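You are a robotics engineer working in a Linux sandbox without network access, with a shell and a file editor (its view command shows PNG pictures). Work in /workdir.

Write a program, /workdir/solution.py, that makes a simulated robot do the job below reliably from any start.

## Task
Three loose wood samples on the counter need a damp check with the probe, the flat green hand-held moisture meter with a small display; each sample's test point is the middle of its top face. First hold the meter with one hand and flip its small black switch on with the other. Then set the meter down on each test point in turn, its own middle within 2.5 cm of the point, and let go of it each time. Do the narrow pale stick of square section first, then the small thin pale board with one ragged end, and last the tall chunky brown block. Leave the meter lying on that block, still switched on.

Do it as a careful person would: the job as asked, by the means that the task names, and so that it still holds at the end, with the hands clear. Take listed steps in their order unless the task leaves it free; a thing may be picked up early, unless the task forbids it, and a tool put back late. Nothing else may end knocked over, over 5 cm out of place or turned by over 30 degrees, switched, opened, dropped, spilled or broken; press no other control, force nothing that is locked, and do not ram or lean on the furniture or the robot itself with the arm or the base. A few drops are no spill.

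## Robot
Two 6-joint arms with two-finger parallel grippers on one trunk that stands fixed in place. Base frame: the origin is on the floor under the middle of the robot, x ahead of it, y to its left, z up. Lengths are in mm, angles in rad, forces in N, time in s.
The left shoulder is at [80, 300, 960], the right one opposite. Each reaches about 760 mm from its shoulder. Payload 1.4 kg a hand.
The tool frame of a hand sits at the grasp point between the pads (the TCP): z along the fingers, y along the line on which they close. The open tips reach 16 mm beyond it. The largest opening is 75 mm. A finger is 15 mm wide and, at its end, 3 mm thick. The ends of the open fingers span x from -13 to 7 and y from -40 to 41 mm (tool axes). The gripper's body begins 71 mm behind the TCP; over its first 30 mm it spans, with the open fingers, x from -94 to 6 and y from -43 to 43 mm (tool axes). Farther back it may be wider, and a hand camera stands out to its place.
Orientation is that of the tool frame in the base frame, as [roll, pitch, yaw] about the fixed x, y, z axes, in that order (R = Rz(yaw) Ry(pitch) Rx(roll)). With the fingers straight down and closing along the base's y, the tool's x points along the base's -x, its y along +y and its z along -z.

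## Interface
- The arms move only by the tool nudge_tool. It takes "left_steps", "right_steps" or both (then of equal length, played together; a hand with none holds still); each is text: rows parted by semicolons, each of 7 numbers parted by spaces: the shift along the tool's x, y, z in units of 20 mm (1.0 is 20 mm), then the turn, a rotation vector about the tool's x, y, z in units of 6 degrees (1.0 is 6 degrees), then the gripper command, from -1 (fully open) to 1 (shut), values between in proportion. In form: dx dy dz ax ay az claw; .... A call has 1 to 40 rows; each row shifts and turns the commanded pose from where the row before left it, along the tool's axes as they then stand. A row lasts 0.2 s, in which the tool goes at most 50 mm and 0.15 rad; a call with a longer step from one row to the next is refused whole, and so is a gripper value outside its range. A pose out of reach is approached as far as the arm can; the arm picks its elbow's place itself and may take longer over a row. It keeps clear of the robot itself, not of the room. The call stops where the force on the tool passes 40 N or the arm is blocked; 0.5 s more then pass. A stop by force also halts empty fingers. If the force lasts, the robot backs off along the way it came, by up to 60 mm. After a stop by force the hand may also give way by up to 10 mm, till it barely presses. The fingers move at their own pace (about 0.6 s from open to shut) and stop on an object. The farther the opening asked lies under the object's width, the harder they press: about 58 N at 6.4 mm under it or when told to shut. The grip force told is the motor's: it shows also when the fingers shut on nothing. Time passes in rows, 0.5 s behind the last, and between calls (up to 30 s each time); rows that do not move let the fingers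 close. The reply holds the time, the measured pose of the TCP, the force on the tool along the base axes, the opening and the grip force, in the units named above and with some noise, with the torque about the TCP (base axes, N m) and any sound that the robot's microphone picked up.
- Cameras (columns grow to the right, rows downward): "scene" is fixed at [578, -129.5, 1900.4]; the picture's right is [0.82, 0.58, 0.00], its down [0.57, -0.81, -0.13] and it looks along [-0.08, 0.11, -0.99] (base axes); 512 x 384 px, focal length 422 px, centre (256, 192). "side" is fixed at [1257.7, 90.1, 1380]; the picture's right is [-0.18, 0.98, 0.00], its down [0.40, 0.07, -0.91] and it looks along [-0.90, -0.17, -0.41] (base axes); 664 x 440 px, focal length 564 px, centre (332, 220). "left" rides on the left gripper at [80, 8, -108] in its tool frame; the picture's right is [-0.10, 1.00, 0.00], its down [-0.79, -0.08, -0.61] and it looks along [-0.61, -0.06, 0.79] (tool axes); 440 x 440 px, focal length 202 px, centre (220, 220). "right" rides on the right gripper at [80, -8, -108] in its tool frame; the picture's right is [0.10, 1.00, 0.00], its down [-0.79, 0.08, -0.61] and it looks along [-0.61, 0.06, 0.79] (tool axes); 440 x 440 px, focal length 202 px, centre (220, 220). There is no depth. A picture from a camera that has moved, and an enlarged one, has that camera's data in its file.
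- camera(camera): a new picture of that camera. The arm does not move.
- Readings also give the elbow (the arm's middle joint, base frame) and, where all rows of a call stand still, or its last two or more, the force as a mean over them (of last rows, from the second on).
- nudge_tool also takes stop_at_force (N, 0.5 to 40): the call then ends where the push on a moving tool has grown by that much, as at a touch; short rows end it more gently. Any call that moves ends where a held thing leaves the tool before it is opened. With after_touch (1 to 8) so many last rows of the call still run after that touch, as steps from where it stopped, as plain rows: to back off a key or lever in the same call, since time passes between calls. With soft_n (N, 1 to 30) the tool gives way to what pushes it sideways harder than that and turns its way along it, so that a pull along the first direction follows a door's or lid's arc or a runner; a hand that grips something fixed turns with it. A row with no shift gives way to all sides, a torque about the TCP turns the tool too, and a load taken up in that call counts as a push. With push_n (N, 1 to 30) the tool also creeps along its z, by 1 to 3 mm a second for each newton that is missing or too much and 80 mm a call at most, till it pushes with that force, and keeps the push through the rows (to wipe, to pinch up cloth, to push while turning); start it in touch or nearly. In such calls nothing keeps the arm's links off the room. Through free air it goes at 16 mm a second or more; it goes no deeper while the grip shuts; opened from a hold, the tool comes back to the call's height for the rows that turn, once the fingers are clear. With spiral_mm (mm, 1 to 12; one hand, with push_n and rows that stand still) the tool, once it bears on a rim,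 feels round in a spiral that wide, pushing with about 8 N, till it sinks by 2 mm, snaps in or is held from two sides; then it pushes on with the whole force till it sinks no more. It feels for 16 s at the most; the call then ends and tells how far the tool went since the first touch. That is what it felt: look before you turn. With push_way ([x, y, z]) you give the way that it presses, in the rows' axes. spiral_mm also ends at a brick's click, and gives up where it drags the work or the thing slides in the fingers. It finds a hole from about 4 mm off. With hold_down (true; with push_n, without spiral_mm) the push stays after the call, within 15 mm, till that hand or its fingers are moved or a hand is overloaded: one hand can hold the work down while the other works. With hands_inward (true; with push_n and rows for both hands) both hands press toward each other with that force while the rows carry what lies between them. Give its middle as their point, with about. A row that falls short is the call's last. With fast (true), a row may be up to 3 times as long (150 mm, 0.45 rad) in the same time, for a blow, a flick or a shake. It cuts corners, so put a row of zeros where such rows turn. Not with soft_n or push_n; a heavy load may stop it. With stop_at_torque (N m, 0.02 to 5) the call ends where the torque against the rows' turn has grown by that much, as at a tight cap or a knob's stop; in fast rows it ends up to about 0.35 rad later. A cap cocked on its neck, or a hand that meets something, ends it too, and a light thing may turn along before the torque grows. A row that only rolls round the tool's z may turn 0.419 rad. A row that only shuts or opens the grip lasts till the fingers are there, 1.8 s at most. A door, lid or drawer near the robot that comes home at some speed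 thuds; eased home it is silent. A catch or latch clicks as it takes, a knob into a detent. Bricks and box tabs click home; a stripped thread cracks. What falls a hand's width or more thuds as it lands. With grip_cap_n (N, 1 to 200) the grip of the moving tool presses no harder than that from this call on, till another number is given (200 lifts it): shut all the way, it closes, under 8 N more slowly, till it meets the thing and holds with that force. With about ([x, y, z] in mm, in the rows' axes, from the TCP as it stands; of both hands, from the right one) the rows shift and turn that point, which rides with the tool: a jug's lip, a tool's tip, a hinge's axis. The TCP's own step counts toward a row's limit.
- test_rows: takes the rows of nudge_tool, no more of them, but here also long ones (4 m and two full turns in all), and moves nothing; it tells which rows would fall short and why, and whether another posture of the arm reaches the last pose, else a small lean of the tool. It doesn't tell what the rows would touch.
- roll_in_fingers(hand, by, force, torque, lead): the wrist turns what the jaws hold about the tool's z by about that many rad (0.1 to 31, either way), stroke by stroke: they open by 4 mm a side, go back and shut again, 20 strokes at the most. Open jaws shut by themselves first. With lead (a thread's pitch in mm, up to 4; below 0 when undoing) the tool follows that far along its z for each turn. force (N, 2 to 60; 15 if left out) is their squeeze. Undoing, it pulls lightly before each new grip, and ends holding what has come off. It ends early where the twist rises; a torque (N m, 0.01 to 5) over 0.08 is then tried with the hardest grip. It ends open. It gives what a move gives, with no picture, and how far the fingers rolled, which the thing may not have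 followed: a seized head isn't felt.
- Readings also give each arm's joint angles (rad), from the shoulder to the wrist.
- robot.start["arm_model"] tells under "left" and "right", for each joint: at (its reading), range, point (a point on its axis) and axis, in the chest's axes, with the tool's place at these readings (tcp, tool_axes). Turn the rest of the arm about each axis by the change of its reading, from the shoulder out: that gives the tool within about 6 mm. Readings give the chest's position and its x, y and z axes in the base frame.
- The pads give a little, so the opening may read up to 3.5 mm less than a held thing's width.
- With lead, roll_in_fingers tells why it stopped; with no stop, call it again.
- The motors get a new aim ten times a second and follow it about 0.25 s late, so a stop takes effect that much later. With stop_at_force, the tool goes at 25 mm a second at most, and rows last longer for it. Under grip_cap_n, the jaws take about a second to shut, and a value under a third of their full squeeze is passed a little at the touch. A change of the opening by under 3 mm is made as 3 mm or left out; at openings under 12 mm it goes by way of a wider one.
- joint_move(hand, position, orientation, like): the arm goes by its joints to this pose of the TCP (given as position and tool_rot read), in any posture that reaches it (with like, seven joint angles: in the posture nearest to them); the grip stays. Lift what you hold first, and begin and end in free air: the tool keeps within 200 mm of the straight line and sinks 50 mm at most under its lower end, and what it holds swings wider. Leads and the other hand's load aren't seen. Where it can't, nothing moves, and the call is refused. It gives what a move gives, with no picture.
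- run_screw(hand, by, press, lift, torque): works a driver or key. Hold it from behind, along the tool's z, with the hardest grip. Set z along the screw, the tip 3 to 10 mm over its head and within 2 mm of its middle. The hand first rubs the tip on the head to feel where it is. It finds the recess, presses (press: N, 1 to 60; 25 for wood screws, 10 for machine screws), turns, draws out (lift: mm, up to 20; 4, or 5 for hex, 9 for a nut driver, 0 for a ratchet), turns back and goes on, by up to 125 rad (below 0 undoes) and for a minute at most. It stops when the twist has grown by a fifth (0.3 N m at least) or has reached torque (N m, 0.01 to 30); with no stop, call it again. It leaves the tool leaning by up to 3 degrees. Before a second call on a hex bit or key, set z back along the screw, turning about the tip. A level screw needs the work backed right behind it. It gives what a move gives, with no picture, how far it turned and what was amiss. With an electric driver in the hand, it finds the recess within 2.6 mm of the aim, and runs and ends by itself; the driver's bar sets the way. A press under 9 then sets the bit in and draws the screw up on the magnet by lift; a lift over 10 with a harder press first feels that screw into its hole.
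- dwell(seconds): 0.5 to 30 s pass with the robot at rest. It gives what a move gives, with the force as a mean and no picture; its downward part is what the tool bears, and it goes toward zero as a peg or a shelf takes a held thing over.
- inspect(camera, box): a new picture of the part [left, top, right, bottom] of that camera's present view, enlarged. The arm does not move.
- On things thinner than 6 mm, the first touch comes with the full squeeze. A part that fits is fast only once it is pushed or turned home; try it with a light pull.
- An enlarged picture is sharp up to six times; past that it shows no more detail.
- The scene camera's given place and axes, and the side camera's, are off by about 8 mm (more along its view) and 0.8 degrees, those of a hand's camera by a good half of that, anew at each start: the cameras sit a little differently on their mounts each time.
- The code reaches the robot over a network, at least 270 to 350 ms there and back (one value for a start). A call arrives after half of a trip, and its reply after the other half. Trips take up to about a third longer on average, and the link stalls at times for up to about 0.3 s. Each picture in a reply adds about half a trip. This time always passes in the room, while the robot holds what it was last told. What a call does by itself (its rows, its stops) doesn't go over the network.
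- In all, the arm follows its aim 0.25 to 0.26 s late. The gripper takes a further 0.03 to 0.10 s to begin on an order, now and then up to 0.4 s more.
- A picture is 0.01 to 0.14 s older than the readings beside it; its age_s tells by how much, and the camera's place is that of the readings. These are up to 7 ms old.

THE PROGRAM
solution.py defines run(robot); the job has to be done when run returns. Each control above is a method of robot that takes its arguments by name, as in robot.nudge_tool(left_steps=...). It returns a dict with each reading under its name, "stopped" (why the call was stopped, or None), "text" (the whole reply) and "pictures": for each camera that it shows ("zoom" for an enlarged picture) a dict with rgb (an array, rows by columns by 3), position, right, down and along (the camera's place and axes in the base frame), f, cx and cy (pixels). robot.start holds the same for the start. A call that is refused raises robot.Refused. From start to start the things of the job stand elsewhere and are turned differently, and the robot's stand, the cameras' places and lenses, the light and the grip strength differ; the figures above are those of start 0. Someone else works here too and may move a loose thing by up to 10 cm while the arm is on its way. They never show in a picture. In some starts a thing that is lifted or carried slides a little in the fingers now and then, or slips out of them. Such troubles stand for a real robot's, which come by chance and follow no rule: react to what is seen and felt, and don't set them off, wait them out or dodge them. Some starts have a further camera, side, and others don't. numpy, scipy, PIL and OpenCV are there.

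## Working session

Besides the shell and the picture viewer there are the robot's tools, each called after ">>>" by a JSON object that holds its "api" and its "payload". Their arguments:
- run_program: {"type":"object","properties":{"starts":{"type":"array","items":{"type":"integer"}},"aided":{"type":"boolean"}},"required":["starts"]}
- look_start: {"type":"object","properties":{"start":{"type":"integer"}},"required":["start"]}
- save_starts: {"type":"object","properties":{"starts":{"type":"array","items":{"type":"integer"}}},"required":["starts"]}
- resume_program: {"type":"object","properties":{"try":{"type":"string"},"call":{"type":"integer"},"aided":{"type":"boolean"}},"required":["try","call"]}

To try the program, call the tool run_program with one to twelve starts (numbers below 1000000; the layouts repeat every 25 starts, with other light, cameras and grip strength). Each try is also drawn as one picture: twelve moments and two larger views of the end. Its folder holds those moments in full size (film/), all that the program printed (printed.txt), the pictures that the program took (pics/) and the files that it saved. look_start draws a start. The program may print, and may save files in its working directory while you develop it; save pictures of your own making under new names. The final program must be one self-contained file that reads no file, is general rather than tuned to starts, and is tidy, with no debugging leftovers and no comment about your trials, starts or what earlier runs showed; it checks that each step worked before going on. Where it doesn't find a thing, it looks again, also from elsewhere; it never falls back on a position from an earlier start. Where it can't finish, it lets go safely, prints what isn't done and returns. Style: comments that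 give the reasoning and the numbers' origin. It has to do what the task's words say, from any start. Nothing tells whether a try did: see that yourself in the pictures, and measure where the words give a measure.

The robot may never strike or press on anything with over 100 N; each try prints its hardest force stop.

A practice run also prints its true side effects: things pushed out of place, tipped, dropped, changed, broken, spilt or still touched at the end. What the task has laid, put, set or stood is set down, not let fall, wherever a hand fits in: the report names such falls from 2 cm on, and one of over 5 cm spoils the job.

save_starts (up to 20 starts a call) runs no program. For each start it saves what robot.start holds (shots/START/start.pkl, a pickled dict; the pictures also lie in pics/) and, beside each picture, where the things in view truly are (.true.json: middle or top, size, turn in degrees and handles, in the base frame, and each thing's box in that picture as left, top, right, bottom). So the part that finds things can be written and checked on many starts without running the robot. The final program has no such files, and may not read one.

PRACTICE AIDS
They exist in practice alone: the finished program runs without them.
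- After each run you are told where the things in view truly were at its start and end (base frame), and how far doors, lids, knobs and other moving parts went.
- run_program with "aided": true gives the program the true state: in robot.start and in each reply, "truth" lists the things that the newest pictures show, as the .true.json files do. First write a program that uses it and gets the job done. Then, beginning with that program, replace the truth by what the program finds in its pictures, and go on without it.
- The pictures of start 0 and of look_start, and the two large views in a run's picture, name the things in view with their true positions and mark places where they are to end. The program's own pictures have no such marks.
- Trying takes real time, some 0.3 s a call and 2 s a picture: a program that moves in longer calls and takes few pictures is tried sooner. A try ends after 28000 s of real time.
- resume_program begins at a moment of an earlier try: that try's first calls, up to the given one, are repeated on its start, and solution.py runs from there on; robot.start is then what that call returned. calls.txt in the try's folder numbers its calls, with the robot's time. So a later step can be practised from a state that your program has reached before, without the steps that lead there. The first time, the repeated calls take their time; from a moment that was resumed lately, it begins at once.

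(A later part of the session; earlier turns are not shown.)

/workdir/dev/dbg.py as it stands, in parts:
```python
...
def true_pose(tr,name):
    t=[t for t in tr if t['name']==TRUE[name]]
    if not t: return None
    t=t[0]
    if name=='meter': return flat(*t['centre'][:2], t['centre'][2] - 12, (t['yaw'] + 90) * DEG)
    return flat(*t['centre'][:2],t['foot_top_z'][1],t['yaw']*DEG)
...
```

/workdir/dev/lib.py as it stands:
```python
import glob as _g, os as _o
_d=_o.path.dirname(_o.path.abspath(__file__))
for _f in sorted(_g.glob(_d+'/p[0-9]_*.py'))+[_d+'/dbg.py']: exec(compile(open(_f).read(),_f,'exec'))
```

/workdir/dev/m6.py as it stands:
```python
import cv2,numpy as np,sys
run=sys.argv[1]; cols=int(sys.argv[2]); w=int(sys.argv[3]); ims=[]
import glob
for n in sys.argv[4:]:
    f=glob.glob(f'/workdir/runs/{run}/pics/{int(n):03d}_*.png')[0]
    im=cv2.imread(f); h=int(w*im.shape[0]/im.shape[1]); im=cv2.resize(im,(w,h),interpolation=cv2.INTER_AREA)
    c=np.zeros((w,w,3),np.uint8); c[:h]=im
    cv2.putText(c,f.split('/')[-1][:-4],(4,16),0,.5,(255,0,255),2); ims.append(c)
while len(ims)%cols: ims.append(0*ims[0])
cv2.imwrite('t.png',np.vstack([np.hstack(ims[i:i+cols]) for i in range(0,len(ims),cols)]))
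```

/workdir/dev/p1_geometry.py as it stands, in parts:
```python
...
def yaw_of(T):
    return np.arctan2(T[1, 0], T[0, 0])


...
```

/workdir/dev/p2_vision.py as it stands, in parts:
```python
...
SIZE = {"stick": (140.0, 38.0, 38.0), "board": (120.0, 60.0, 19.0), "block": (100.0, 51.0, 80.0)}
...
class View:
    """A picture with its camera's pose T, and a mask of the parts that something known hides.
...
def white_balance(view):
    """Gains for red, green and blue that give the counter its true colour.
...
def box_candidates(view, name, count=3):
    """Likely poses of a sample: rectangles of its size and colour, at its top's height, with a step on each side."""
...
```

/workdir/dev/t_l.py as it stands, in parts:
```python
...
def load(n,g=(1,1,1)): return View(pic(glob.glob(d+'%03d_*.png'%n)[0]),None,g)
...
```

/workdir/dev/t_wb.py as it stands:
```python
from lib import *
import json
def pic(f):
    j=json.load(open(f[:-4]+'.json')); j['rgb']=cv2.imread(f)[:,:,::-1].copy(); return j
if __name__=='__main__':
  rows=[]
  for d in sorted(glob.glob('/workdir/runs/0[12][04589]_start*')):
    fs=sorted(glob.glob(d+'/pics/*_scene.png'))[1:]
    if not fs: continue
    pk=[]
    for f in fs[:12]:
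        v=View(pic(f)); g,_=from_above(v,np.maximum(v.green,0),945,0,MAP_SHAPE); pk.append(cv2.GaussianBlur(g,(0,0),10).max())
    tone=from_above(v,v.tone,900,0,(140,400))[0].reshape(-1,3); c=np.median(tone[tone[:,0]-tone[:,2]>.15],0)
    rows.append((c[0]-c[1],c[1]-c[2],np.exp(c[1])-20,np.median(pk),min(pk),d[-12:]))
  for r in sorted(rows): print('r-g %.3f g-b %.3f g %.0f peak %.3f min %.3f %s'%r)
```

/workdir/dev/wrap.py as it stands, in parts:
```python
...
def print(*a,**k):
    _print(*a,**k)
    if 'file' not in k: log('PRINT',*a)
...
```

>>> {"api": "run_program", "payload": {"starts": [216,1010,1030,1014]}}

```text
start 216: the program ran to its end; ended at 407 s after 289 calls; force stops 0; side effects: none; picture: runs/030_start216/film.png
truly, at the start (base frame, mm): moisture meter middle [625.0, 163.0, 912.0], turned -90.0 degrees; meter switch middle [580.0, 163.0, 929.0], turned to -0.0 degrees (shut 0.0, open 50.0); pale offcut middle [517.0, 338.0, 919.0], turned 66.0 degrees; rough trim block middle [634.0, 8.0, 909.0], turned -94.0 degrees; oak block middle [492.0, -79.0, 940.0], turned 144.0 degrees; left bar drawer middle [673.0, 331.0, 760.0], slid to 0.0 (shut 0.0, open 360.0); middle bar drawer middle [673.0, -174.0, 760.0], slid to 0.0 (shut 0.0, open 360.0); pen switch middle [730.0, 223.0, 924.0], turned to -0.0 degrees (shut 0.0, open 50.0); voltage pen middle [731.0, 168.0, 910.0], turned -90.0 degrees; staple gun middle [757.0, -123.0, 912.0], turned -90.0 degrees; nine volt battery middle [740.0, 43.0, 908.0], turned -90.0 degrees; battery flap middle [795.0, 150.0, 935.0], turned to -0.0 degrees (shut 0.0, open 110.0)
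truly, at the end (base frame, mm): moisture meter middle [496.0, -83.0, 992.0], turned -119.0 degrees; meter switch middle [462.0, -64.0, 1009.0], turned to 50.0 degrees (shut 0.0, open 50.0); pale offcut middle [517.0, 338.0, 919.0], turned 66.0 degrees; rough trim block middle [634.0, 8.0, 909.0], turned -94.0 degrees; oak block middle [492.0, -79.0, 940.0], turned 144.0 degrees
truly, parts that move: meter switch turns from 0 (shut) to 50 (open) degrees: -0 at the start, -0 to 50 on the way, 50 at the end; left bar drawer slides from 0 (shut) to 360 (open) mm: 0 at the start, 0 to 0 on the way, 0 at the end; middle bar drawer slides from 0 (shut) to 360 (open) mm: 0 at the start, 0 to 0 on the way, 0 at the end; pen switch turns from 0 (shut) to 50 (open) degrees: -0 at the start, -0 to -0 on the way, -0 at the end; battery flap turns from 0 (shut) to 110 (open) degrees: -0 at the start, -0 to -0 on the way, -0 at the end; pack release button turns from 0 (shut) to 18 (open) degrees: -0 at the start, -0 to -0 on the way, -0 at the end; detector test button slides from 0 (shut) to 3 (open) mm: -0 at the start, -0 to -0 on the way, -0 at the end; staple lever turns from 0 (shut) to 18 (open) degrees: -0 at the start, -0 to -0 on the way, -0 at the end
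Setback: the arm was stopped: stopped in row 6 (left hand): the held thing left the tool; the commanded pose is now the measured one
Done: the meter is on, has lain on the stick and the board, and lies on the block.

start 1010: the program ran to its end; ended at 307 s after 236 calls; force stops 0; side effects: none; picture: runs/030_start1010/film.png
truly, at the start (base frame, mm): moisture meter middle [518.0, 164.0, 912.0], turned -90.0 degrees; meter switch middle [473.0, 164.0, 929.0], turned to -0.0 degrees (shut 0.0, open 50.0); pale offcut middle [491.0, 320.0, 919.0], turned 53.0 degrees; rough trim block middle [405.0, 14.0, 909.0], turned -158.0 degrees; oak block middle [412.0, -138.0, 940.0], turned 84.0 degrees; left bar drawer middle [573.0, 331.0, 760.0], slid to 0.0 (shut 0.0, open 360.0); pen switch middle [630.0, 223.0, 924.0], turned to -0.0 degrees (shut 0.0, open 50.0); voltage pen middle [631.0, 168.0, 910.0], turned -90.0 degrees; middle bar drawer middle [573.0, -174.0, 760.0], slid to 0.0 (shut 0.0, open 360.0); nine volt battery middle [640.0, 43.0, 908.0], turned -90.0 degrees; battery flap middle [695.0, 150.0, 935.0], turned to -0.0 degrees (shut 0.0, open 110.0); right bar drawer middle [573.0, -680.0, 760.0], slid to 0.0 (shut 0.0, open 360.0); smoke detector middle [730.0, 150.0, 916.0], turned -90.0 degrees; pack release button middle [729.0, 365.0, 911.0], turned to -0.0 degrees (shut 0.0, open 18.0)
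truly, at the end (base frame, mm): moisture meter middle [416.0, -140.0, 992.0], turned -102.0 degrees; meter switch middle [378.0, -132.0, 1009.0], turned to 50.0 degrees (shut 0.0, open 50.0); pale offcut middle [491.0, 320.0, 919.0], turned 53.0 degrees; rough trim block middle [405.0, 14.0, 909.0], turned -158.0 degrees; oak block middle [412.0, -138.0, 940.0], turned 84.0 degrees; pen switch middle [630.0, 223.0, 924.0], turned to -0.0 degrees (shut 0.0, open 50.0); voltage pen middle [631.0, 168.0, 910.0], turned -90.0 degrees
truly, parts that move: meter switch turns from 0 (shut) to 50 (open) degrees: -0 at the start, -0 to 50 on the way, 50 at the end; left bar drawer slides from 0 (shut) to 360 (open) mm: 0 at the start, 0 to 0 on the way, 0 at the end; pen switch turns from 0 (shut) to 50 (open) degrees: -0 at the start, -0 to -0 on the way, -0 at the end; middle bar drawer slides from 0 (shut) to 360 (open) mm: 0 at the start, 0 to 0 on the way, 0 at the end; battery flap turns from 0 (shut) to 110 (open) degrees: -0 at the start, -0 to -0 on the way, -0 at the end; right bar drawer slides from 0 (shut) to 360 (open) mm: 0 at the start, 0 to 0 on the way, 0 at the end; pack release button turns from 0 (shut) to 18 (open) degrees: -0 at the start, -0 to -0 on the way, -0 at the end; detector test button slides from 0 (shut) to 3 (open) mm: -0 at the start, -0 to -0 on the way, -0 at the end
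Done: the meter is on, has lain on the stick and the board, and lies on the block.

start 1030: the program ran to its end; ended at 375 s after 271 calls; force stops 0; side effects: none; picture: runs/030_start1030/film.png
truly, at the start (base frame, mm): moisture meter middle [558.0, 208.0, 912.0], turned -90.0 degrees; meter switch middle [513.0, 208.0, 929.0], turned to -0.0 degrees (shut 0.0, open 50.0); pale offcut middle [580.0, 404.0, 919.0], turned -38.0 degrees; rough trim block middle [486.0, -38.0, 909.0], turned 158.0 degrees; oak block middle [504.0, -170.0, 940.0], turned -18.0 degrees; left bar drawer middle [623.0, 331.0, 760.0], slid to 0.0 (shut 0.0, open 360.0); middle bar drawer middle [623.0, -174.0, 760.0], slid to 0.0 (shut 0.0, open 360.0); pen switch middle [680.0, 223.0, 924.0], turned to -0.0 degrees (shut 0.0, open 50.0); voltage pen middle [681.0, 168.0, 910.0], turned -90.0 degrees; staple gun middle [707.0, -123.0, 912.0], turned -90.0 degrees
truly, at the end (base frame, mm): moisture meter middle [506.0, -170.0, 992.0], turned -96.0 degrees; meter switch middle [468.0, -166.0, 1009.0], turned to 50.0 degrees (shut 0.0, open 50.0); pale offcut middle [580.0, 404.0, 919.0], turned -38.0 degrees; rough trim block middle [486.0, -38.0, 909.0], turned 158.0 degrees; oak block middle [504.0, -170.0, 940.0], turned -18.0 degrees
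truly, parts that move: meter switch turns from 0 (shut) to 50 (open) degrees: -0 at the start, -0 to 50 on the way, 50 at the end; left bar drawer slides from 0 (shut) to 360 (open) mm: 0 at the start, 0 to 0 on the way, 0 at the end; middle bar drawer slides from 0 (shut) to 360 (open) mm: 0 at the start, 0 to 0 on the way, 0 at the end; pen switch turns from 0 (shut) to 50 (open) degrees: -0 at the start, -0 to -0 on the way, -0 at the end; battery flap turns from 0 (shut) to 110 (open) degrees: -0 at the start, -0 to -0 on the way, -0 at the end; detector test button slides from 0 (shut) to 3 (open) mm: -0 at the start, -0 to -0 on the way, -0 at the end; pack release button turns from 0 (shut) to 18 (open) degrees: -0 at the start, -0 to -0 on the way, -0 at the end; staple lever turns from 0 (shut) to 18 (open) degrees: -0 at the start, -0 to -0 on the way, -0 at the end
Done: the meter is on, has lain on the stick and the board, and lies on the block.

start 1014: the program ran to its end; ended at 372 s after 267 calls; force stops 0; side effects: none; picture: runs/030_start1014/film.png
truly, at the start (base frame, mm): moisture meter middle [516.0, 52.0, 912.0], turned -90.0 degrees; meter switch middle [471.0, 52.0, 929.0], turned to -0.0 degrees (shut 0.0, open 50.0); pale offcut middle [606.0, 172.0, 919.0], turned 97.0 degrees; rough trim block middle [579.0, -89.0, 909.0], turned 89.0 degrees; oak block middle [497.0, -176.0, 940.0], turned -101.0 degrees; left bar drawer middle [623.0, 280.0, 760.0], slid to 0.0 (shut 0.0, open 360.0); middle bar drawer middle [623.0, -224.0, 760.0], slid to 0.0 (shut 0.0, open 360.0); pen switch middle [680.0, 173.0, 924.0], turned to -0.0 degrees (shut 0.0, open 50.0); voltage pen middle [681.0, 118.0, 910.0],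 turned -90.0 degrees; staple gun middle [707.0, -173.0, 912.0], turned -90.0 degrees
truly, at the end (base frame, mm): moisture meter middle [505.0, -176.0, 992.0], turned -122.0 degrees; meter switch middle [472.0, -156.0, 1009.0], turned to 50.0 degrees (shut 0.0, open 50.0); pale offcut middle [606.0, 172.0, 919.0], turned 97.0 degrees; rough trim block middle [579.0, -89.0, 909.0], turned 89.0 degrees; oak block middle [497.0, -176.0, 940.0], turned -101.0 degrees
truly, parts that move: meter switch turns from 0 (shut) to 50 (open) degrees: -0 at the start, -0 to 50 on the way, 50 at the end; left bar drawer slides from 0 (shut) to 360 (open) mm: 0 at the start, 0 to 0 on the way, 0 at the end; middle bar drawer slides from 0 (shut) to 360 (open) mm: 0 at the start, 0 to 0 on the way, 0 at the end; pen switch turns from 0 (shut) to 50 (open) degrees: -0 at the start, -0 to -0 on the way, -0 at the end; battery flap turns from 0 (shut) to 110 (open) degrees: -0 at the start, -0 to -0 on the way, -0 at the end; detector test button slides from 0 (shut) to 3 (open) mm: -0 at the start, -0 to -0 on the way, -0 at the end; staple lever turns from 0 (shut) to 18 (open) degrees: -0 at the start, -0 to -0 on the way, -0 at the end; pack release button turns from 0 (shut) to 18 (open) degrees: -0 at the start, -0 to -0 on the way, -0 at the end
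Setback: the meter is not where it was
Done: the meter is on, has lain on the stick and the board, and lies on the block.
```

```bash
cd /workdir/dev; cmp ../solution.py old/final_027.py && echo same; python3 t_verify.py 030; cp t.png t1.png; ls ../runs/030_start216/pics | grep scene.png | tr '\n' ' '
```

```text
same
010  14:counter off | 144:counter on | 204:board 4mm on | 262:stick 12mm ?
014  14:counter off | 27:counter off | 124:counter on | 179:stick 1mm on | 238:board 8mm on | 294:block 5mm on
030  15:counter off | 115:counter on | 184:stick 3mm on | 246:board 1mm on | 302:block 2mm on
216  15:counter off | 71:counter off | 104:counter off | 200:stick 2mm on | 263:board 1mm on | 321:block 2mm on
000_scene.png 001_scene.png 015_scene.png 021_scene.png 071_scene.png 076_scene.png 104_scene.png 109_scene.png 200_scene.png 205_scene.png 263_scene.png 268_scene.png 321_scene.png 326_scene.png 
```

View /workdir/dev/t.png

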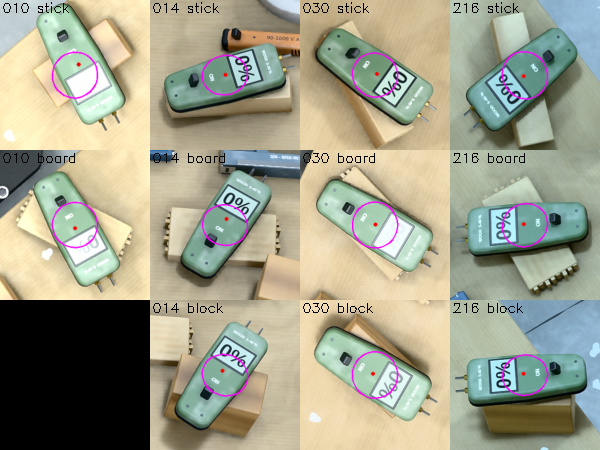

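```bash
cd /workdir/dev; ls ../runs/030_start1010/pics | grep png | awk -F_ '($1>=14 && $1<=52)||($1>=144 && $1<=150)||$1>=262' | tr '\n' ' '; python3 m6.py 030_start1010 6 250 14 15 16 17 18 19 144 145 146 205 262 263
```

```text
014_scene.png 015_zoom.png 016_zoom.png 017_zoom.png 018_zoom.png 019_zoom.png 021_zoom.png 023_left.png 024_zoom.png 026_zoom.png 027_zoom.png 028_zoom.png 031_left.png 032_zoom.png 033_zoom.png 034_zoom.png 038_right.png 039_zoom.png 042_scene.png 043_zoom.png 044_zoom.png 045_scene.png 048_zoom.png 049_zoom.png 050_zoom.png 051_zoom.png 144_scene.png 145_zoom.png 146_zoom.png 147_zoom.png 148_zoom.png 149_scene.png 262_scene.png 263_zoom.png 264_zoom.png 265_zoom.png 266_zoom.png 267_scene.png 
```

View /workdir/dev/t.png

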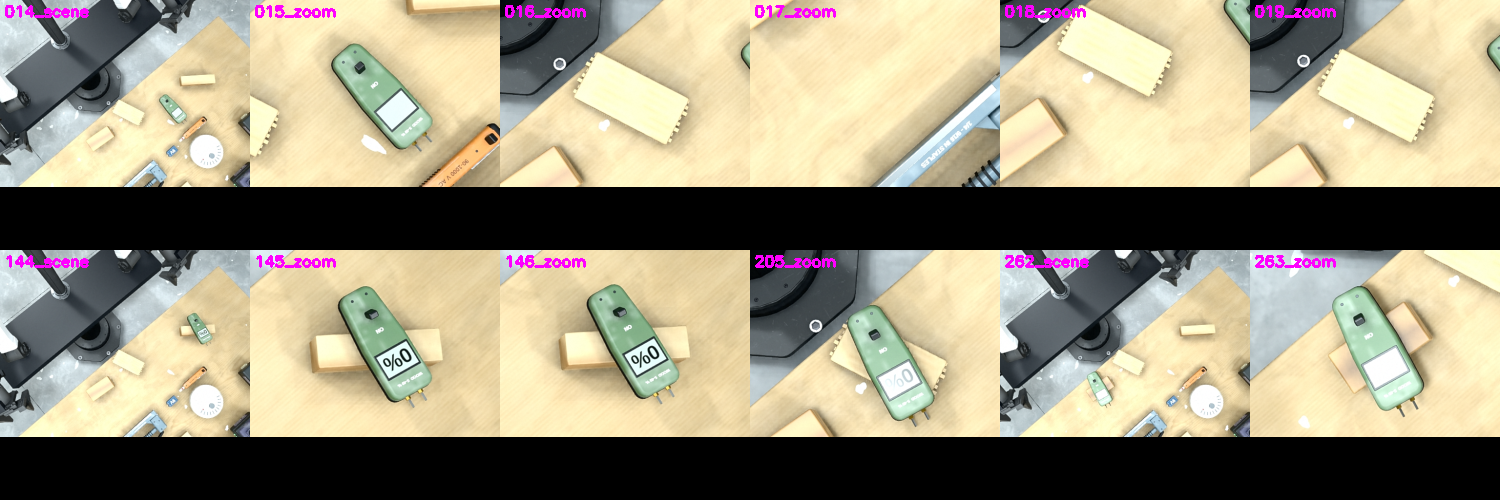

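```bash
cd /workdir/dev; cat > t_r.py <<'E'
from t_wb import *
import lib
from multiprocessing import Pool
def truth(n):
    tr=json.load(open(f'/workdir/shots/{n%25}/pics/000_scene.true.json')); tr=tr if isinstance(tr,list) else tr['things']
    out={}
    for k in SIZE:
        try: out[k]=true_pose(tr,k)
        except Exception: pass
    return out
def one(a):
    n,f=a; p=pic(f); v=View(p,None,white_balance(View(p))); r={}
    for name,T in truth(n).items():
        c=[norm((B-T)[:2,3])+100*(abs(np.sin(yaw_of(B)-yaw_of(T)))>.3) for B in box_candidates(v,name,8)]
        r[name]=next((i for i,d in enumerate(c) if d<45),9)
    return n,r
if __name__=='__main__':
    fs={}
    for d in sorted(glob.glob('/workdir/runs/0[123]*_start*')):
        c=[f for f in sorted(glob.glob(d+'/pics/*_scene.png')) if 5<int(f.split('/')[-1][:3])<20]
        if c: fs[int(d.split('start')[-1])]=c[0]
    for n in range(1000,1060): fs.setdefault(n,f'/workdir/shots/{n}/pics/000_scene.png')
    R=Pool(2).map(one,list(fs.items()))
    for name in SIZE: print(name,np.bincount([r[name] for n,r in R if name in r]),[(n,r[name]) for n,r in R if r.get(name,0)>0])
E
time python3 t_r.py
```

```text
stick [131   2   0   1   1   1   0   0   0   2] [(19, 1), (161, 9), (1010, 9), (1016, 3), (1041, 5), (1047, 4), (1056, 1)]
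board [137   0   0   0   0   0   0   0   0   1] [(161, 9)]
block [135   1   1   0   0   0   0   0   0   1] [(138, 2), (1010, 9), (1030, 1)]
real	2m43.137s
user	4m58.536s
sys	0m5.435s
```

```bash
cd /workdir/dev; cmp ../solution.py old/final_027.py && echo same
```

```text
same
```

>>> {"api": "run_program", "payload": {"starts": [220,221,222,223,224,226,228,232,234,238]}}

```text
start 220: the program ran to its end; ended at 428 s after 311 calls; force stops 0; side effects: none; picture: runs/031_start220/film.png
truly, at the start (base frame, mm): moisture meter middle [576.0, 155.0, 912.0], turned -90.0 degrees; meter switch middle [531.0, 155.0, 929.0], turned to -0.0 degrees (shut 0.0, open 50.0); pale offcut middle [615.0, 258.0, 919.0], turned -161.0 degrees; rough trim block middle [517.0, -72.0, 909.0], turned -136.0 degrees; oak block middle [538.0, -312.0, 940.0], turned -118.0 degrees; left bar drawer middle [673.0, 280.0, 760.0], slid to 0.0 (shut 0.0, open 360.0); pen switch middle [730.0, 173.0, 924.0], turned to -0.0 degrees (shut 0.0, open 50.0); voltage pen middle [731.0, 118.0, 910.0], turned -90.0 degrees; middle bar drawer middle [673.0, -224.0, 760.0], slid to 0.0 (shut 0.0, open 360.0); pack release button middle [829.0, 315.0, 911.0], turned to -0.0 degrees (shut 0.0, open 18.0); battery flap middle [795.0, 100.0, 935.0], turned to -0.0 degrees (shut 0.0, open 110.0)
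truly, at the end (base frame, mm): moisture meter middle [540.0, -315.0, 992.0], turned -114.0 degrees; meter switch middle [505.0, -299.0, 1009.0], turned to 50.0 degrees (shut 0.0, open 50.0); pale offcut middle [615.0, 258.0, 919.0], turned -161.0 degrees; rough trim block middle [517.0, -72.0, 909.0], turned -136.0 degrees; oak block middle [538.0, -312.0, 940.0], turned -118.0 degrees
truly, parts that move: meter switch turns from 0 (shut) to 50 (open) degrees: -0 at the start, -0 to 50 on the way, 50 at the end; left bar drawer slides from 0 (shut) to 360 (open) mm: 0 at the start, 0 to 0 on the way, 0 at the end; pen switch turns from 0 (shut) to 50 (open) degrees: -0 at the start, -0 to -0 on the way, -0 at the end; middle bar drawer slides from 0 (shut) to 360 (open) mm: 0 at the start, 0 to 0 on the way, 0 at the end; pack release button turns from 0 (shut) to 18 (open) degrees: -0 at the start, -0 to -0 on the way, -0 at the end; battery flap turns from 0 (shut) to 110 (open) degrees: -0 at the start, -0 to -0 on the way, -0 at the end; detector test button slides from 0 (shut) to 3 (open) mm: -0 at the start, -0 to -0 on the way, -0 at the end; staple lever turns from 0 (shut) to 18 (open) degrees: -0 at the start, -0 to -0 on the way, -0 at the end
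Done: the meter is on, has lain on the stick and the board, and lies on the block.

start 221: the program ran to its end; ended at 285 s after 210 calls; force stops 0; side effects: none; picture: runs/031_start221/film.png
truly, at the start (base frame, mm): moisture meter middle [549.0, 95.0, 912.0], turned -90.0 degrees; meter switch middle [504.0, 95.0, 929.0], turned to -0.0 degrees (shut 0.0, open 50.0); pale offcut middle [581.0, 244.0, 919.0], turned -128.0 degrees; rough trim block middle [508.0, -73.0, 909.0], turned 0.0 degrees; oak block middle [535.0, -302.0, 940.0], turned -150.0 degrees; left bar drawer middle [623.0, 280.0, 760.0], slid to 0.0 (shut 0.0, open 360.0); middle bar drawer middle [623.0, -224.0, 760.0], slid to 0.0 (shut 0.0, open 360.0); pen switch middle [680.0, 173.0, 924.0], turned to -0.0 degrees (shut 0.0, open 50.0); voltage pen middle [681.0, 118.0, 910.0], turned -90.0 degrees; staple gun middle [707.0, -173.0, 912.0], turned -90.0 degrees
truly, at the end (base frame, mm): moisture meter middle [537.0, -302.0, 992.0], turned -120.0 degrees; meter switch middle [504.0, -283.0, 1009.0], turned to 50.0 degrees (shut 0.0, open 50.0); pale offcut middle [581.0, 244.0, 919.0], turned -128.0 degrees; rough trim block middle [508.0, -73.0, 909.0], turned 0.0 degrees; oak block middle [535.0, -302.0, 940.0], turned -150.0 degrees
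truly, parts that move: meter switch turns from 0 (shut) to 50 (open) degrees: -0 at the start, -0 to 50 on the way, 50 at the end; left bar drawer slides from 0 (shut) to 360 (open) mm: 0 at the start, 0 to 0 on the way, 0 at the end; middle bar drawer slides from 0 (shut) to 360 (open) mm: 0 at the start, 0 to 0 on the way, 0 at the end; pen switch turns from 0 (shut) to 50 (open) degrees: -0 at the start, -0 to -0 on the way, -0 at the end; battery flap turns from 0 (shut) to 110 (open) degrees: -0 at the start, -0 to -0 on the way, -0 at the end; detector test button slides from 0 (shut) to 3 (open) mm: -0 at the start, -0 to -0 on the way, -0 at the end; pack release button turns from 0 (shut) to 18 (open) degrees: -0 at the start, -0 to -0 on the way, -0 at the end; staple lever turns from 0 (shut) to 18 (open) degrees: -0 at the start, -0 to -0 on the way, -0 at the end
Done: the meter is on, has lain on the stick and the board, and lies on the block.

start 222: the program ran to its end; ended at 428 s after 322 calls; force stops 0; side effects: none; picture: runs/031_start222/film.png
truly, at the start (base frame, mm): moisture meter middle [583.0, 84.0, 912.0], turned -90.0 degrees; meter switch middle [538.0, 84.0, 929.0], turned to -0.0 degrees (shut 0.0, open 50.0); pale offcut middle [603.0, 168.0, 919.0], turned 157.0 degrees; rough trim block middle [668.0, -117.0, 909.0], turned -3.0 degrees; oak block middle [666.0, -254.0, 940.0], turned -172.0 degrees; left bar drawer middle [723.0, 280.0, 760.0], slid to 0.0 (shut 0.0, open 360.0); middle bar drawer middle [723.0, -224.0, 760.0], slid to 0.0 (shut 0.0, open 360.0); pen switch middle [780.0, 173.0, 924.0], turned to -0.0 degrees (shut 0.0, open 50.0); voltage pen middle [781.0, 118.0, 910.0],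 turned -90.0 degrees; staple gun middle [807.0, -173.0, 912.0], turned -90.0 degrees
truly, at the end (base frame, mm): moisture meter middle [670.0, -255.0, 992.0], turned -85.0 degrees; meter switch middle [631.0, -258.0, 1009.0], turned to 50.0 degrees (shut 0.0, open 50.0); pale offcut middle [603.0, 168.0, 919.0], turned 157.0 degrees; rough trim block middle [668.0, -117.0, 909.0], turned -3.0 degrees; oak block middle [666.0, -254.0, 940.0], turned -172.0 degrees
truly, parts that move: meter switch turns from 0 (shut) to 50 (open) degrees: -0 at the start, -0 to 50 on the way, 50 at the end; left bar drawer slides from 0 (shut) to 360 (open) mm: 0 at the start, 0 to 0 on the way, 0 at the end; middle bar drawer slides from 0 (shut) to 360 (open) mm: 0 at the start, 0 to 0 on the way, 0 at the end; pen switch turns from 0 (shut) to 50 (open) degrees: -0 at the start, -0 to -0 on the way, -0 at the end; battery flap turns from 0 (shut) to 110 (open) degrees: -0 at the start, -0 to -0 on the way, -0 at the end; detector test button slides from 0 (shut) to 3 (open) mm: -0 at the start, -0 to -0 on the way, -0 at the end; staple lever turns from 0 (shut) to 18 (open) degrees: -0 at the start, -0 to -0 on the way, -0 at the end; pack release button turns from 0 (shut) to 18 (open) degrees: -0 at the start, -0 to -0 on the way, -0 at the end
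Done: the meter is on, has lain on the stick and the board, and lies on the block.

start 223: the program ran to its end; ended at 346 s after 263 calls; force stops 0; side effects: none; picture: runs/031_start223/film.png
truly, at the start (base frame, mm): moisture meter middle [543.0, 120.0, 912.0], turned -90.0 degrees; meter switch middle [498.0, 120.0, 929.0], turned to -0.0 degrees (shut 0.0, open 50.0); pale offcut middle [582.0, 230.0, 919.0], turned -158.0 degrees; rough trim block middle [513.0, -6.0, 909.0], turned -95.0 degrees; oak block middle [475.0, -169.0, 940.0], turned -156.0 degrees; left bar drawer middle [623.0, 331.0, 760.0], slid to 0.0 (shut 0.0, open 360.0); middle bar drawer middle [623.0, -174.0, 760.0], slid to 0.0 (shut 0.0, open 360.0); pen switch middle [680.0, 223.0, 924.0], turned to -0.0 degrees (shut 0.0, open 50.0); voltage pen middle [681.0, 168.0, 910.0], turned -90.0 degrees; staple gun middle [707.0, -123.0, 912.0], turned -90.0 degrees
truly, at the end (base frame, mm): moisture meter middle [486.0, -169.0, 992.0], turned -84.0 degrees; meter switch middle [447.0, -173.0, 1009.0], turned to 50.0 degrees (shut 0.0, open 50.0); pale offcut middle [582.0, 230.0, 919.0], turned -157.0 degrees; rough trim block middle [513.0, -6.0, 909.0], turned -95.0 degrees; oak block middle [475.0, -169.0, 940.0], turned -156.0 degrees; pen switch middle [680.0, 223.0, 924.0], turned to -0.0 degrees (shut 0.0, open 50.0)
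truly, parts that move: meter switch turns from 0 (shut) to 50 (open) degrees: -0 at the start, -0 to 50 on the way, 50 at the end; left bar drawer slides from 0 (shut) to 360 (open) mm: 0 at the start, 0 to 0 on the way, 0 at the end; middle bar drawer slides from 0 (shut) to 360 (open) mm: 0 at the start, 0 to 0 on the way, 0 at the end; pen switch turns from 0 (shut) to 50 (open) degrees: -0 at the start, -0 to -0 on the way, -0 at the end; battery flap turns from 0 (shut) to 110 (open) degrees: -0 at the start, -0 to -0 on the way, -0 at the end; detector test button slides from 0 (shut) to 3 (open) mm: -0 at the start, -0 to -0 on the way, -0 at the end; pack release button turns from 0 (shut) to 18 (open) degrees: -0 at the start, -0 to -0 on the way, -0 at the end; staple lever turns from 0 (shut) to 18 (open) degrees: -0 at the start, -0 to -0 on the way, -0 at the end
Done: the meter is on, has lain on the stick and the board, and lies on the block.

start 224: the program ran to its end; ended at 281 s after 206 calls; force stops 0; side effects: none; picture: runs/031_start224/film.png
truly, at the start (base frame, mm): moisture meter middle [505.0, 120.0, 912.0], turned -90.0 degrees; meter switch middle [460.0, 120.0, 929.0], turned to -0.0 degrees (shut 0.0, open 50.0); pale offcut middle [450.0, 241.0, 919.0], turned -152.0 degrees; rough trim block middle [453.0, 24.0, 909.0], turned -18.0 degrees; oak block middle [495.0, -98.0, 940.0], turned -88.0 degrees; middle bar drawer middle [573.0, -174.0, 760.0], slid to 0.0 (shut 0.0, open 360.0); left bar drawer middle [573.0, 331.0, 760.0], slid to 0.0 (shut 0.0, open 360.0); pen switch middle [630.0, 223.0, 924.0], turned to -0.0 degrees (shut 0.0, open 50.0); staple gun middle [657.0, -123.0, 912.0],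 turned -90.0 degrees; voltage pen middle [631.0, 168.0, 910.0], turned -90.0 degrees; pack release button middle [729.0, 365.0, 911.0], turned to -0.0 degrees (shut 0.0, open 18.0); staple lever middle [721.0, -128.0, 912.0], turned to -0.0 degrees (shut 0.0, open 18.0); nine volt battery middle [640.0, 43.0, 908.0], turned -90.0 degrees
truly, at the end (base frame, mm): moisture meter middle [496.0, -102.0, 992.0], turned -96.0 degrees; meter switch middle [458.0, -98.0, 1009.0], turned to 50.0 degrees (shut 0.0, open 50.0); pale offcut middle [450.0, 241.0, 919.0], turned -152.0 degrees; rough trim block middle [453.0, 24.0, 909.0], turned -18.0 degrees; oak block middle [495.0, -98.0, 940.0], turned -88.0 degrees; pen switch middle [630.0, 223.0, 924.0], turned to -0.0 degrees (shut 0.0, open 50.0); voltage pen middle [631.0, 168.0, 910.0], turned -90.0 degrees; left bar drawer middle [573.0, 331.0, 760.0], slid to 0.0 (shut 0.0, open 360.0)
truly, parts that move: meter switch turns from 0 (shut) to 50 (open) degrees: -0 at the start, -0 to 50 on the way, 50 at the end; middle bar drawer slides from 0 (shut) to 360 (open) mm: 0 at the start, 0 to 0 on the way, 0 at the end; left bar drawer slides from 0 (shut) to 360 (open) mm: 0 at the start, 0 to 0 on the way, 0 at the end; pen switch turns from 0 (shut) to 50 (open) degrees: -0 at the start, -0 to -0 on the way, -0 at the end; pack release button turns from 0 (shut) to 18 (open) degrees: -0 at the start, -0 to -0 on the way, -0 at the end; staple lever turns from 0 (shut) to 18 (open) degrees: -0 at the start, -0 to -0 on the way, -0 at the end; battery flap turns from 0 (shut) to 110 (open) degrees: -0 at the start, -0 to -0 on the way, -0 at the end; detector test button slides from 0 (shut) to 3 (open) mm: -0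 at the start, -0 to -0 on the way, -0 at the end
Done: the meter is on, has lain on the stick and the board, and lies on the block.

start 226: the program ran to its end; ended at 381 s after 273 calls; force stops 0; side effects: none; picture: runs/031_start226/film.png
truly, at the start (base frame, mm): moisture meter middle [549.0, 146.0, 912.0], turned -90.0 degrees; meter switch middle [504.0, 146.0, 929.0], turned to -0.0 degrees (shut 0.0, open 50.0); pale offcut middle [737.0, 292.0, 919.0], turned 123.0 degrees; rough trim block middle [596.0, -76.0, 909.0], turned -71.0 degrees; oak block middle [626.0, -314.0, 940.0], turned 81.0 degrees; left bar drawer middle [723.0, 280.0, 760.0], slid to 0.0 (shut 0.0, open 360.0); middle bar drawer middle [723.0, -224.0, 760.0], slid to 0.0 (shut 0.0, open 360.0); pen switch middle [780.0, 173.0, 924.0], turned to -0.0 degrees (shut 0.0, open 50.0); voltage pen middle [781.0, 118.0, 910.0], turned -90.0 degrees; staple gun middle [807.0, -173.0, 912.0], turned -90.0 degrees
truly, at the end (base frame, mm): moisture meter middle [630.0, -315.0, 992.0], turned -91.0 degrees; meter switch middle [591.0, -314.0, 1009.0], turned to 50.0 degrees (shut 0.0, open 50.0); pale offcut middle [737.0, 292.0, 919.0], turned 123.0 degrees; rough trim block middle [596.0, -76.0, 909.0], turned -71.0 degrees; oak block middle [626.0, -314.0, 940.0], turned 81.0 degrees
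truly, parts that move: meter switch turns from 0 (shut) to 50 (open) degrees: -0 at the start, -0 to 50 on the way, 50 at the end; left bar drawer slides from 0 (shut) to 360 (open) mm: 0 at the start, 0 to 0 on the way, 0 at the end; middle bar drawer slides from 0 (shut) to 360 (open) mm: 0 at the start, 0 to 0 on the way, 0 at the end; pen switch turns from 0 (shut) to 50 (open) degrees: -0 at the start, -0 to -0 on the way, -0 at the end; battery flap turns from 0 (shut) to 110 (open) degrees: -0 at the start, -0 to -0 on the way, -0 at the end; pack release button turns from 0 (shut) to 18 (open) degrees: -0 at the start, -0 to -0 on the way, -0 at the end; staple lever turns from 0 (shut) to 18 (open) degrees: -0 at the start, -0 to -0 on the way, -0 at the end; detector test button slides from 0 (shut) to 3 (open) mm: -0 at the start, -0 to -0 on the way, -0 at the end
Done: the meter is on, has lain on the stick and the board, and lies on the block.

start 228: the program ran to its end; ended at 338 s after 264 calls; force stops 0; side effects: none; picture: runs/031_start228/film.png
truly, at the start (base frame, mm): moisture meter middle [561.0, 19.0, 912.0], turned -90.0 degrees; meter switch middle [516.0, 19.0, 929.0], turned to -0.0 degrees (shut 0.0, open 50.0); pale offcut middle [520.0, 183.0, 919.0], turned 128.0 degrees; rough trim block middle [486.0, -56.0, 909.0], turned 4.0 degrees; oak block middle [505.0, -154.0, 940.0], turned 150.0 degrees; left bar drawer middle [623.0, 280.0, 760.0], slid to 0.0 (shut 0.0, open 360.0); middle bar drawer middle [623.0, -224.0, 760.0], slid to 0.0 (shut 0.0, open 360.0); pen switch middle [680.0, 173.0, 924.0], turned to -0.0 degrees (shut 0.0, open 50.0); voltage pen middle [681.0, 118.0, 910.0], turned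 -90.0 degrees; staple gun middle [707.0, -173.0, 912.0], turned -90.0 degrees
truly, at the end (base frame, mm): moisture meter middle [510.0, -156.0, 992.0], turned -116.0 degrees; meter switch middle [475.0, -139.0, 1009.0], turned to 50.0 degrees (shut 0.0, open 50.0); pale offcut middle [520.0, 183.0, 919.0], turned 127.0 degrees; rough trim block middle [486.0, -56.0, 909.0], turned 4.0 degrees; oak block middle [505.0, -154.0, 940.0], turned 150.0 degrees
truly, parts that move: meter switch turns from 0 (shut) to 50 (open) degrees: -0 at the start, -0 to 50 on the way, 50 at the end; left bar drawer slides from 0 (shut) to 360 (open) mm: 0 at the start, 0 to 0 on the way, 0 at the end; middle bar drawer slides from 0 (shut) to 360 (open) mm: 0 at the start, 0 to 0 on the way, 0 at the end; pen switch turns from 0 (shut) to 50 (open) degrees: -0 at the start, -0 to -0 on the way, -0 at the end; battery flap turns from 0 (shut) to 110 (open) degrees: -0 at the start, -0 to -0 on the way, -0 at the end; detector test button slides from 0 (shut) to 3 (open) mm: -0 at the start, -0 to -0 on the way, -0 at the end; staple lever turns from 0 (shut) to 18 (open) degrees: -0 at the start, -0 to -0 on the way, -0 at the end; pack release button turns from 0 (shut) to 18 (open) degrees: -0 at the start, -0 to -0 on the way, -0 at the end
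Done: the meter is on, has lain on the stick and the board, and lies on the block.

start 232: the program ran to its end; ended at 284 s after 212 calls; force stops 0; side effects: none; picture: runs/031_start232/film.png
truly, at the start (base frame, mm): moisture meter middle [479.0, 176.0, 912.0], turned -90.0 degrees; meter switch middle [434.0, 176.0, 929.0], turned to -0.0 degrees (shut 0.0, open 50.0); pale offcut middle [516.0, 332.0, 919.0], turned -84.0 degrees; rough trim block middle [518.0, 46.0, 909.0], turned 56.0 degrees; oak block middle [538.0, -289.0, 940.0], turned 66.0 degrees; middle bar drawer middle [573.0, -224.0, 760.0], slid to 0.0 (shut 0.0, open 360.0); left bar drawer middle [573.0, 280.0, 760.0], slid to 0.0 (shut 0.0, open 360.0); pen switch middle [630.0, 173.0, 924.0], turned to -0.0 degrees (shut 0.0, open 50.0); voltage pen middle [631.0, 118.0, 910.0], turned -90.0 degrees; staple gun middle [657.0, -173.0, 912.0], turned -90.0 degrees; nine volt battery middle [640.0, -7.0, 908.0], turned -90.0 degrees; battery flap middle [695.0, 100.0, 935.0], turned to -0.0 degrees (shut 0.0, open 110.0); staple lever middle [721.0, -178.0, 912.0], turned to -0.0 degrees (shut 0.0, open 18.0); pack release button middle [729.0, 315.0, 911.0], turned to -0.0 degrees (shut 0.0, open 18.0)
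truly, at the end (base frame, mm): moisture meter middle [547.0, -285.0, 992.0], turned -78.0 degrees; meter switch middle [509.0, -293.0, 1009.0], turned to 50.0 degrees (shut 0.0, open 50.0); pale offcut middle [516.0, 332.0, 919.0], turned -84.0 degrees; rough trim block middle [518.0, 46.0, 909.0], turned 56.0 degrees; oak block middle [538.0, -289.0, 940.0], turned 66.0 degrees; pen switch middle [630.0, 173.0, 924.0], turned to -0.0 degrees (shut 0.0, open 50.0); left bar drawer middle [573.0, 280.0, 760.0], slid to 0.0 (shut 0.0, open 360.0); voltage pen middle [631.0, 118.0, 910.0], turned -90.0 degrees
truly, parts that move: meter switch turns from 0 (shut) to 50 (open) degrees: -0 at the start, -0 to 50 on the way, 50 at the end; middle bar drawer slides from 0 (shut) to 360 (open) mm: 0 at the start, 0 to 0 on the way, 0 at the end; left bar drawer slides from 0 (shut) to 360 (open) mm: 0 at the start, 0 to 0 on the way, 0 at the end; pen switch turns from 0 (shut) to 50 (open) degrees: -0 at the start, -0 to -0 on the way, -0 at the end; battery flap turns from 0 (shut) to 110 (open) degrees: -0 at the start, -0 to -0 on the way, -0 at the end; staple lever turns from 0 (shut) to 18 (open) degrees: -0 at the start, -0 to -0 on the way, -0 at the end; pack release button turns from 0 (shut) to 18 (open) degrees: -0 at the start, -0 to -0 on the way, -0 at the end; detector test button slides from 0 (shut) to 3 (open) mm: -0 at the start, -0 to -0 on the way, -0 at the end
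Done: the meter is on, has lain on the stick and the board, and lies on the block.

start 234: the program ran to its end; ended at 397 s after 286 calls; force stops 0; side effects: none; picture: runs/031_start234/film.png
truly, at the start (base frame, mm): moisture meter middle [566.0, 94.0, 912.0], turned -90.0 degrees; meter switch middle [521.0, 94.0, 929.0], turned to -0.0 degrees (shut 0.0, open 50.0); pale offcut middle [461.0, 221.0, 919.0], turned 95.0 degrees; rough trim block middle [586.0, -85.0, 909.0], turned 155.0 degrees; oak block middle [604.0, -288.0, 940.0], turned -112.0 degrees; middle bar drawer middle [623.0, -274.0, 760.0], slid to 0.0 (shut 0.0, open 360.0); left bar drawer middle [623.0, 230.0, 760.0], slid to 0.0 (shut 0.0, open 360.0); staple gun middle [707.0, -223.0, 912.0], turned -90.0 degrees; pen switch middle [680.0, 123.0, 924.0], turned to -0.0 degrees (shut 0.0, open 50.0); voltage pen middle [681.0, 68.0, 910.0], turned -90.0 degrees
truly, at the end (base frame, mm): moisture meter middle [608.0, -285.0, 992.0], turned -79.0 degrees; meter switch middle [570.0, -293.0, 1009.0], turned to 50.0 degrees (shut 0.0, open 50.0); pale offcut middle [461.0, 221.0, 919.0], turned 95.0 degrees; rough trim block middle [586.0, -85.0, 909.0], turned 155.0 degrees; oak block middle [604.0, -288.0, 940.0], turned -112.0 degrees
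truly, parts that move: meter switch turns from 0 (shut) to 50 (open) degrees: -0 at the start, -0 to 50 on the way, 50 at the end; middle bar drawer slides from 0 (shut) to 360 (open) mm: 0 at the start, 0 to 0 on the way, 0 at the end; left bar drawer slides from 0 (shut) to 360 (open) mm: 0 at the start, 0 to 0 on the way, 0 at the end; pen switch turns from 0 (shut) to 50 (open) degrees: -0 at the start, -0 to -0 on the way, -0 at the end; battery flap turns from 0 (shut) to 110 (open) degrees: -0 at the start, -0 to -0 on the way, -0 at the end; detector test button slides from 0 (shut) to 3 (open) mm: -0 at the start, -0 to -0 on the way, -0 at the end; pack release button turns from 0 (shut) to 18 (open) degrees: -0 at the start, -0 to -0 on the way, -0 at the end; staple lever turns from 0 (shut) to 18 (open) degrees: -0 at the start, -0 to -0 on the way, -0 at the end
Setback: the arm was stopped: stopped in row 6 (right hand): the held thing left the tool; the commanded pose is now the measured one
Done: the meter is on, has lain on the stick and the board, and lies on the block.

start 238: the program ran to its end; ended at 586 s after 423 calls; force stops 0; side effects: none; picture: runs/031_start238/film.png
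truly, at the start (base frame, mm): moisture meter middle [626.0, 69.0, 912.0], turned -90.0 degrees; meter switch middle [581.0, 69.0, 929.0], turned to -0.0 degrees (shut 0.0, open 50.0); pale offcut middle [715.0, 151.0, 919.0], turned 4.0 degrees; rough trim block middle [604.0, -58.0, 909.0], turned 84.0 degrees; oak block middle [587.0, -202.0, 940.0], turned 136.0 degrees; middle bar drawer middle [773.0, -274.0, 760.0], slid to 0.0 (shut 0.0, open 360.0); left bar drawer middle [773.0, 230.0, 760.0], slid to 0.0 (shut 0.0, open 360.0)
truly, at the end (base frame, mm): moisture meter middle [592.0, -202.0, 992.0], turned -89.0 degrees; meter switch middle [554.0, -203.0, 1009.0], turned to 50.0 degrees (shut 0.0, open 50.0); pale offcut middle [714.0, 151.0, 919.0], turned 3.0 degrees; rough trim block middle [601.0, -55.0, 909.0], turned 88.0 degrees; oak block middle [587.0, -202.0, 940.0], turned 136.0 degrees
truly, parts that move: meter switch turns from 0 (shut) to 50 (open) degrees: -0 at the start, -0 to 50 on the way, 50 at the end; middle bar drawer slides from 0 (shut) to 360 (open) mm: 0 at the start, 0 to 0 on the way, 0 at the end; left bar drawer slides from 0 (shut) to 360 (open) mm: 0 at the start, 0 to 0 on the way, 0 at the end; pen switch turns from 0 (shut) to 50 (open) degrees: -0 at the start, -0 to -0 on the way, -0 at the end; battery flap turns from 0 (shut) to 110 (open) degrees: -0 at the start, -0 to -0 on the way, -0 at the end; detector test button slides from 0 (shut) to 3 (open) mm: -0 at the start, -0 to -0 on the way, -0 at the end; pack release button turns from 0 (shut) to 18 (open) degrees: -0 at the start, -0 to -0 on the way, -0 at the end; staple lever turns from 0 (shut) to 18 (open) degrees: -0 at the start, -0 to -0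 on the way, -0 at the end
Setback: the meter is not where it was
Setback: something is in the left hand's way
Setback: the arm was stopped: stopped in row 10 (left hand): the held thing left the tool; the commanded pose is now the measured one
Setback: the arm was stopped: stopped in row 7 (left hand): the held thing left the tool; the commanded pose is now the measured one
Done: the meter is on, has lain on the stick and the board, and lies on the block.
```

```bash
cd /workdir/dev; python3 t_verify.py 031
```

```text
220  15:counter off | 70:counter off | 163:counter on | 227:stick 4mm on | 289:board 1mm on | 343:block 1mm on
221  15:counter off | 119:stick 3mm on | 181:board 2mm on | 236:block 2mm on
222  14:counter off | 124:counter on | 188:stick 3mm on | 238:counter on | 296:board 3mm on | 354:block 1mm on
223  14:counter off | 110:counter on | 166:stick 1mm on | 227:board 2mm on | 291:block 7mm on
224  15:counter off | 118:stick 1mm on | 178:board 4mm on | 232:block 4mm on
226  15:counter off | 118:counter on | 186:stick 3mm on | 244:board 5mm on | 303:block 1mm on
228  14:counter off | 74:counter off | 171:stick 4mm on | 236:board 4mm on | 292:block 1mm on
232  14:counter off | 113:stick 1mm on | 169:board 4mm on | 236:block 6mm on
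234  14:counter off | 117:stick 4mm on | 167:counter on | 196:counter on | 258:board 2mm on | 315:block 2mm on
238  15:counter off | 28:counter off | 56:counter off | 114:counter off | 207:counter on | 241:counter on | 303:stick 3mm on | 330:stick 4mm on | 394:board 3mm on | 458:block 1mm on
```

View /workdir/dev/t.png

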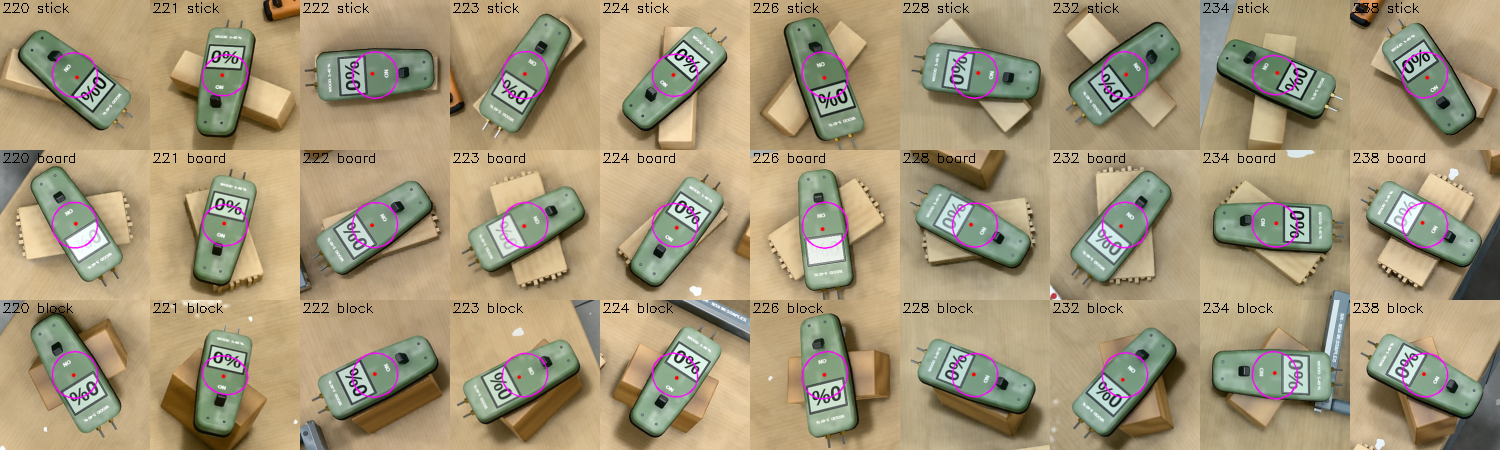

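```bash
cd /workdir/dev; ls ../runs/031_start238/pics | grep png | awk -F_ '$1>=28 && $1<=60' | tr '\n' ' '; python3 - <<'E'
import glob,subprocess
n=[int(f.split('/')[-1][:3]) for f in sorted(glob.glob('/workdir/runs/031_start238/pics/*_zoom.png'))]
pre=[k for k in n if k<56][-3:]
subprocess.run(['python3','m6.py','031_start238','6','250','29',*map(str,pre),'57','59'])
E
cd /workdir; cmp solution.py runs/031_start238/solution.py && echo "same as tried"; grep -n -i -E "open\(|pickle|truth|imwrite|\.load|debug|TODO|start [0-9]|trial|earlier run" solution.py; grep -n "^import\|^from" solution.py; grep -c "print(" solution.py
```

```text
028_scene.png 029_zoom.png 030_zoom.png 031_zoom.png 032_zoom.png 033_scene.png 036_zoom.png 037_zoom.png 038_zoom.png 039_zoom.png 041_zoom.png 044_zoom.png 048_zoom.png 056_scene.png 057_zoom.png 058_zoom.png 059_zoom.png 060_zoom.png same as tried
14:import cv2
15:import numpy as np
16:from numpy.linalg import inv, norm
17:from scipy.linalg import eigvalsh
18:from scipy.ndimage import maximum_filter, uniform_filter1d
19:from scipy.optimize import linprog
20:from scipy.spatial.transform import Rotation
3
```

View /workdir/dev/t.png

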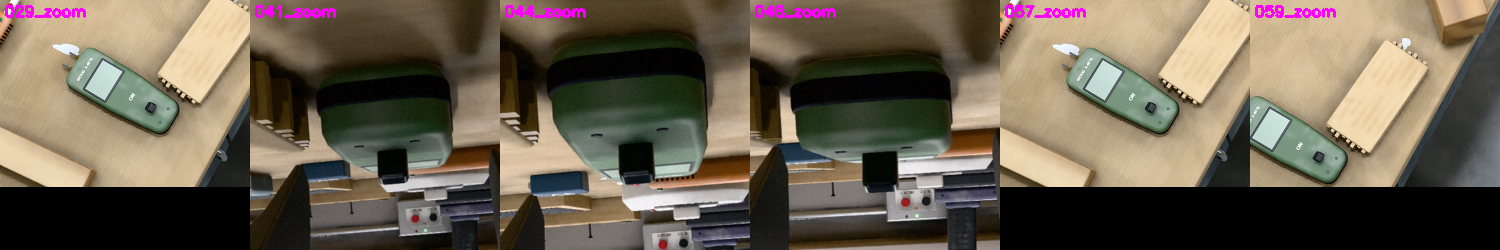

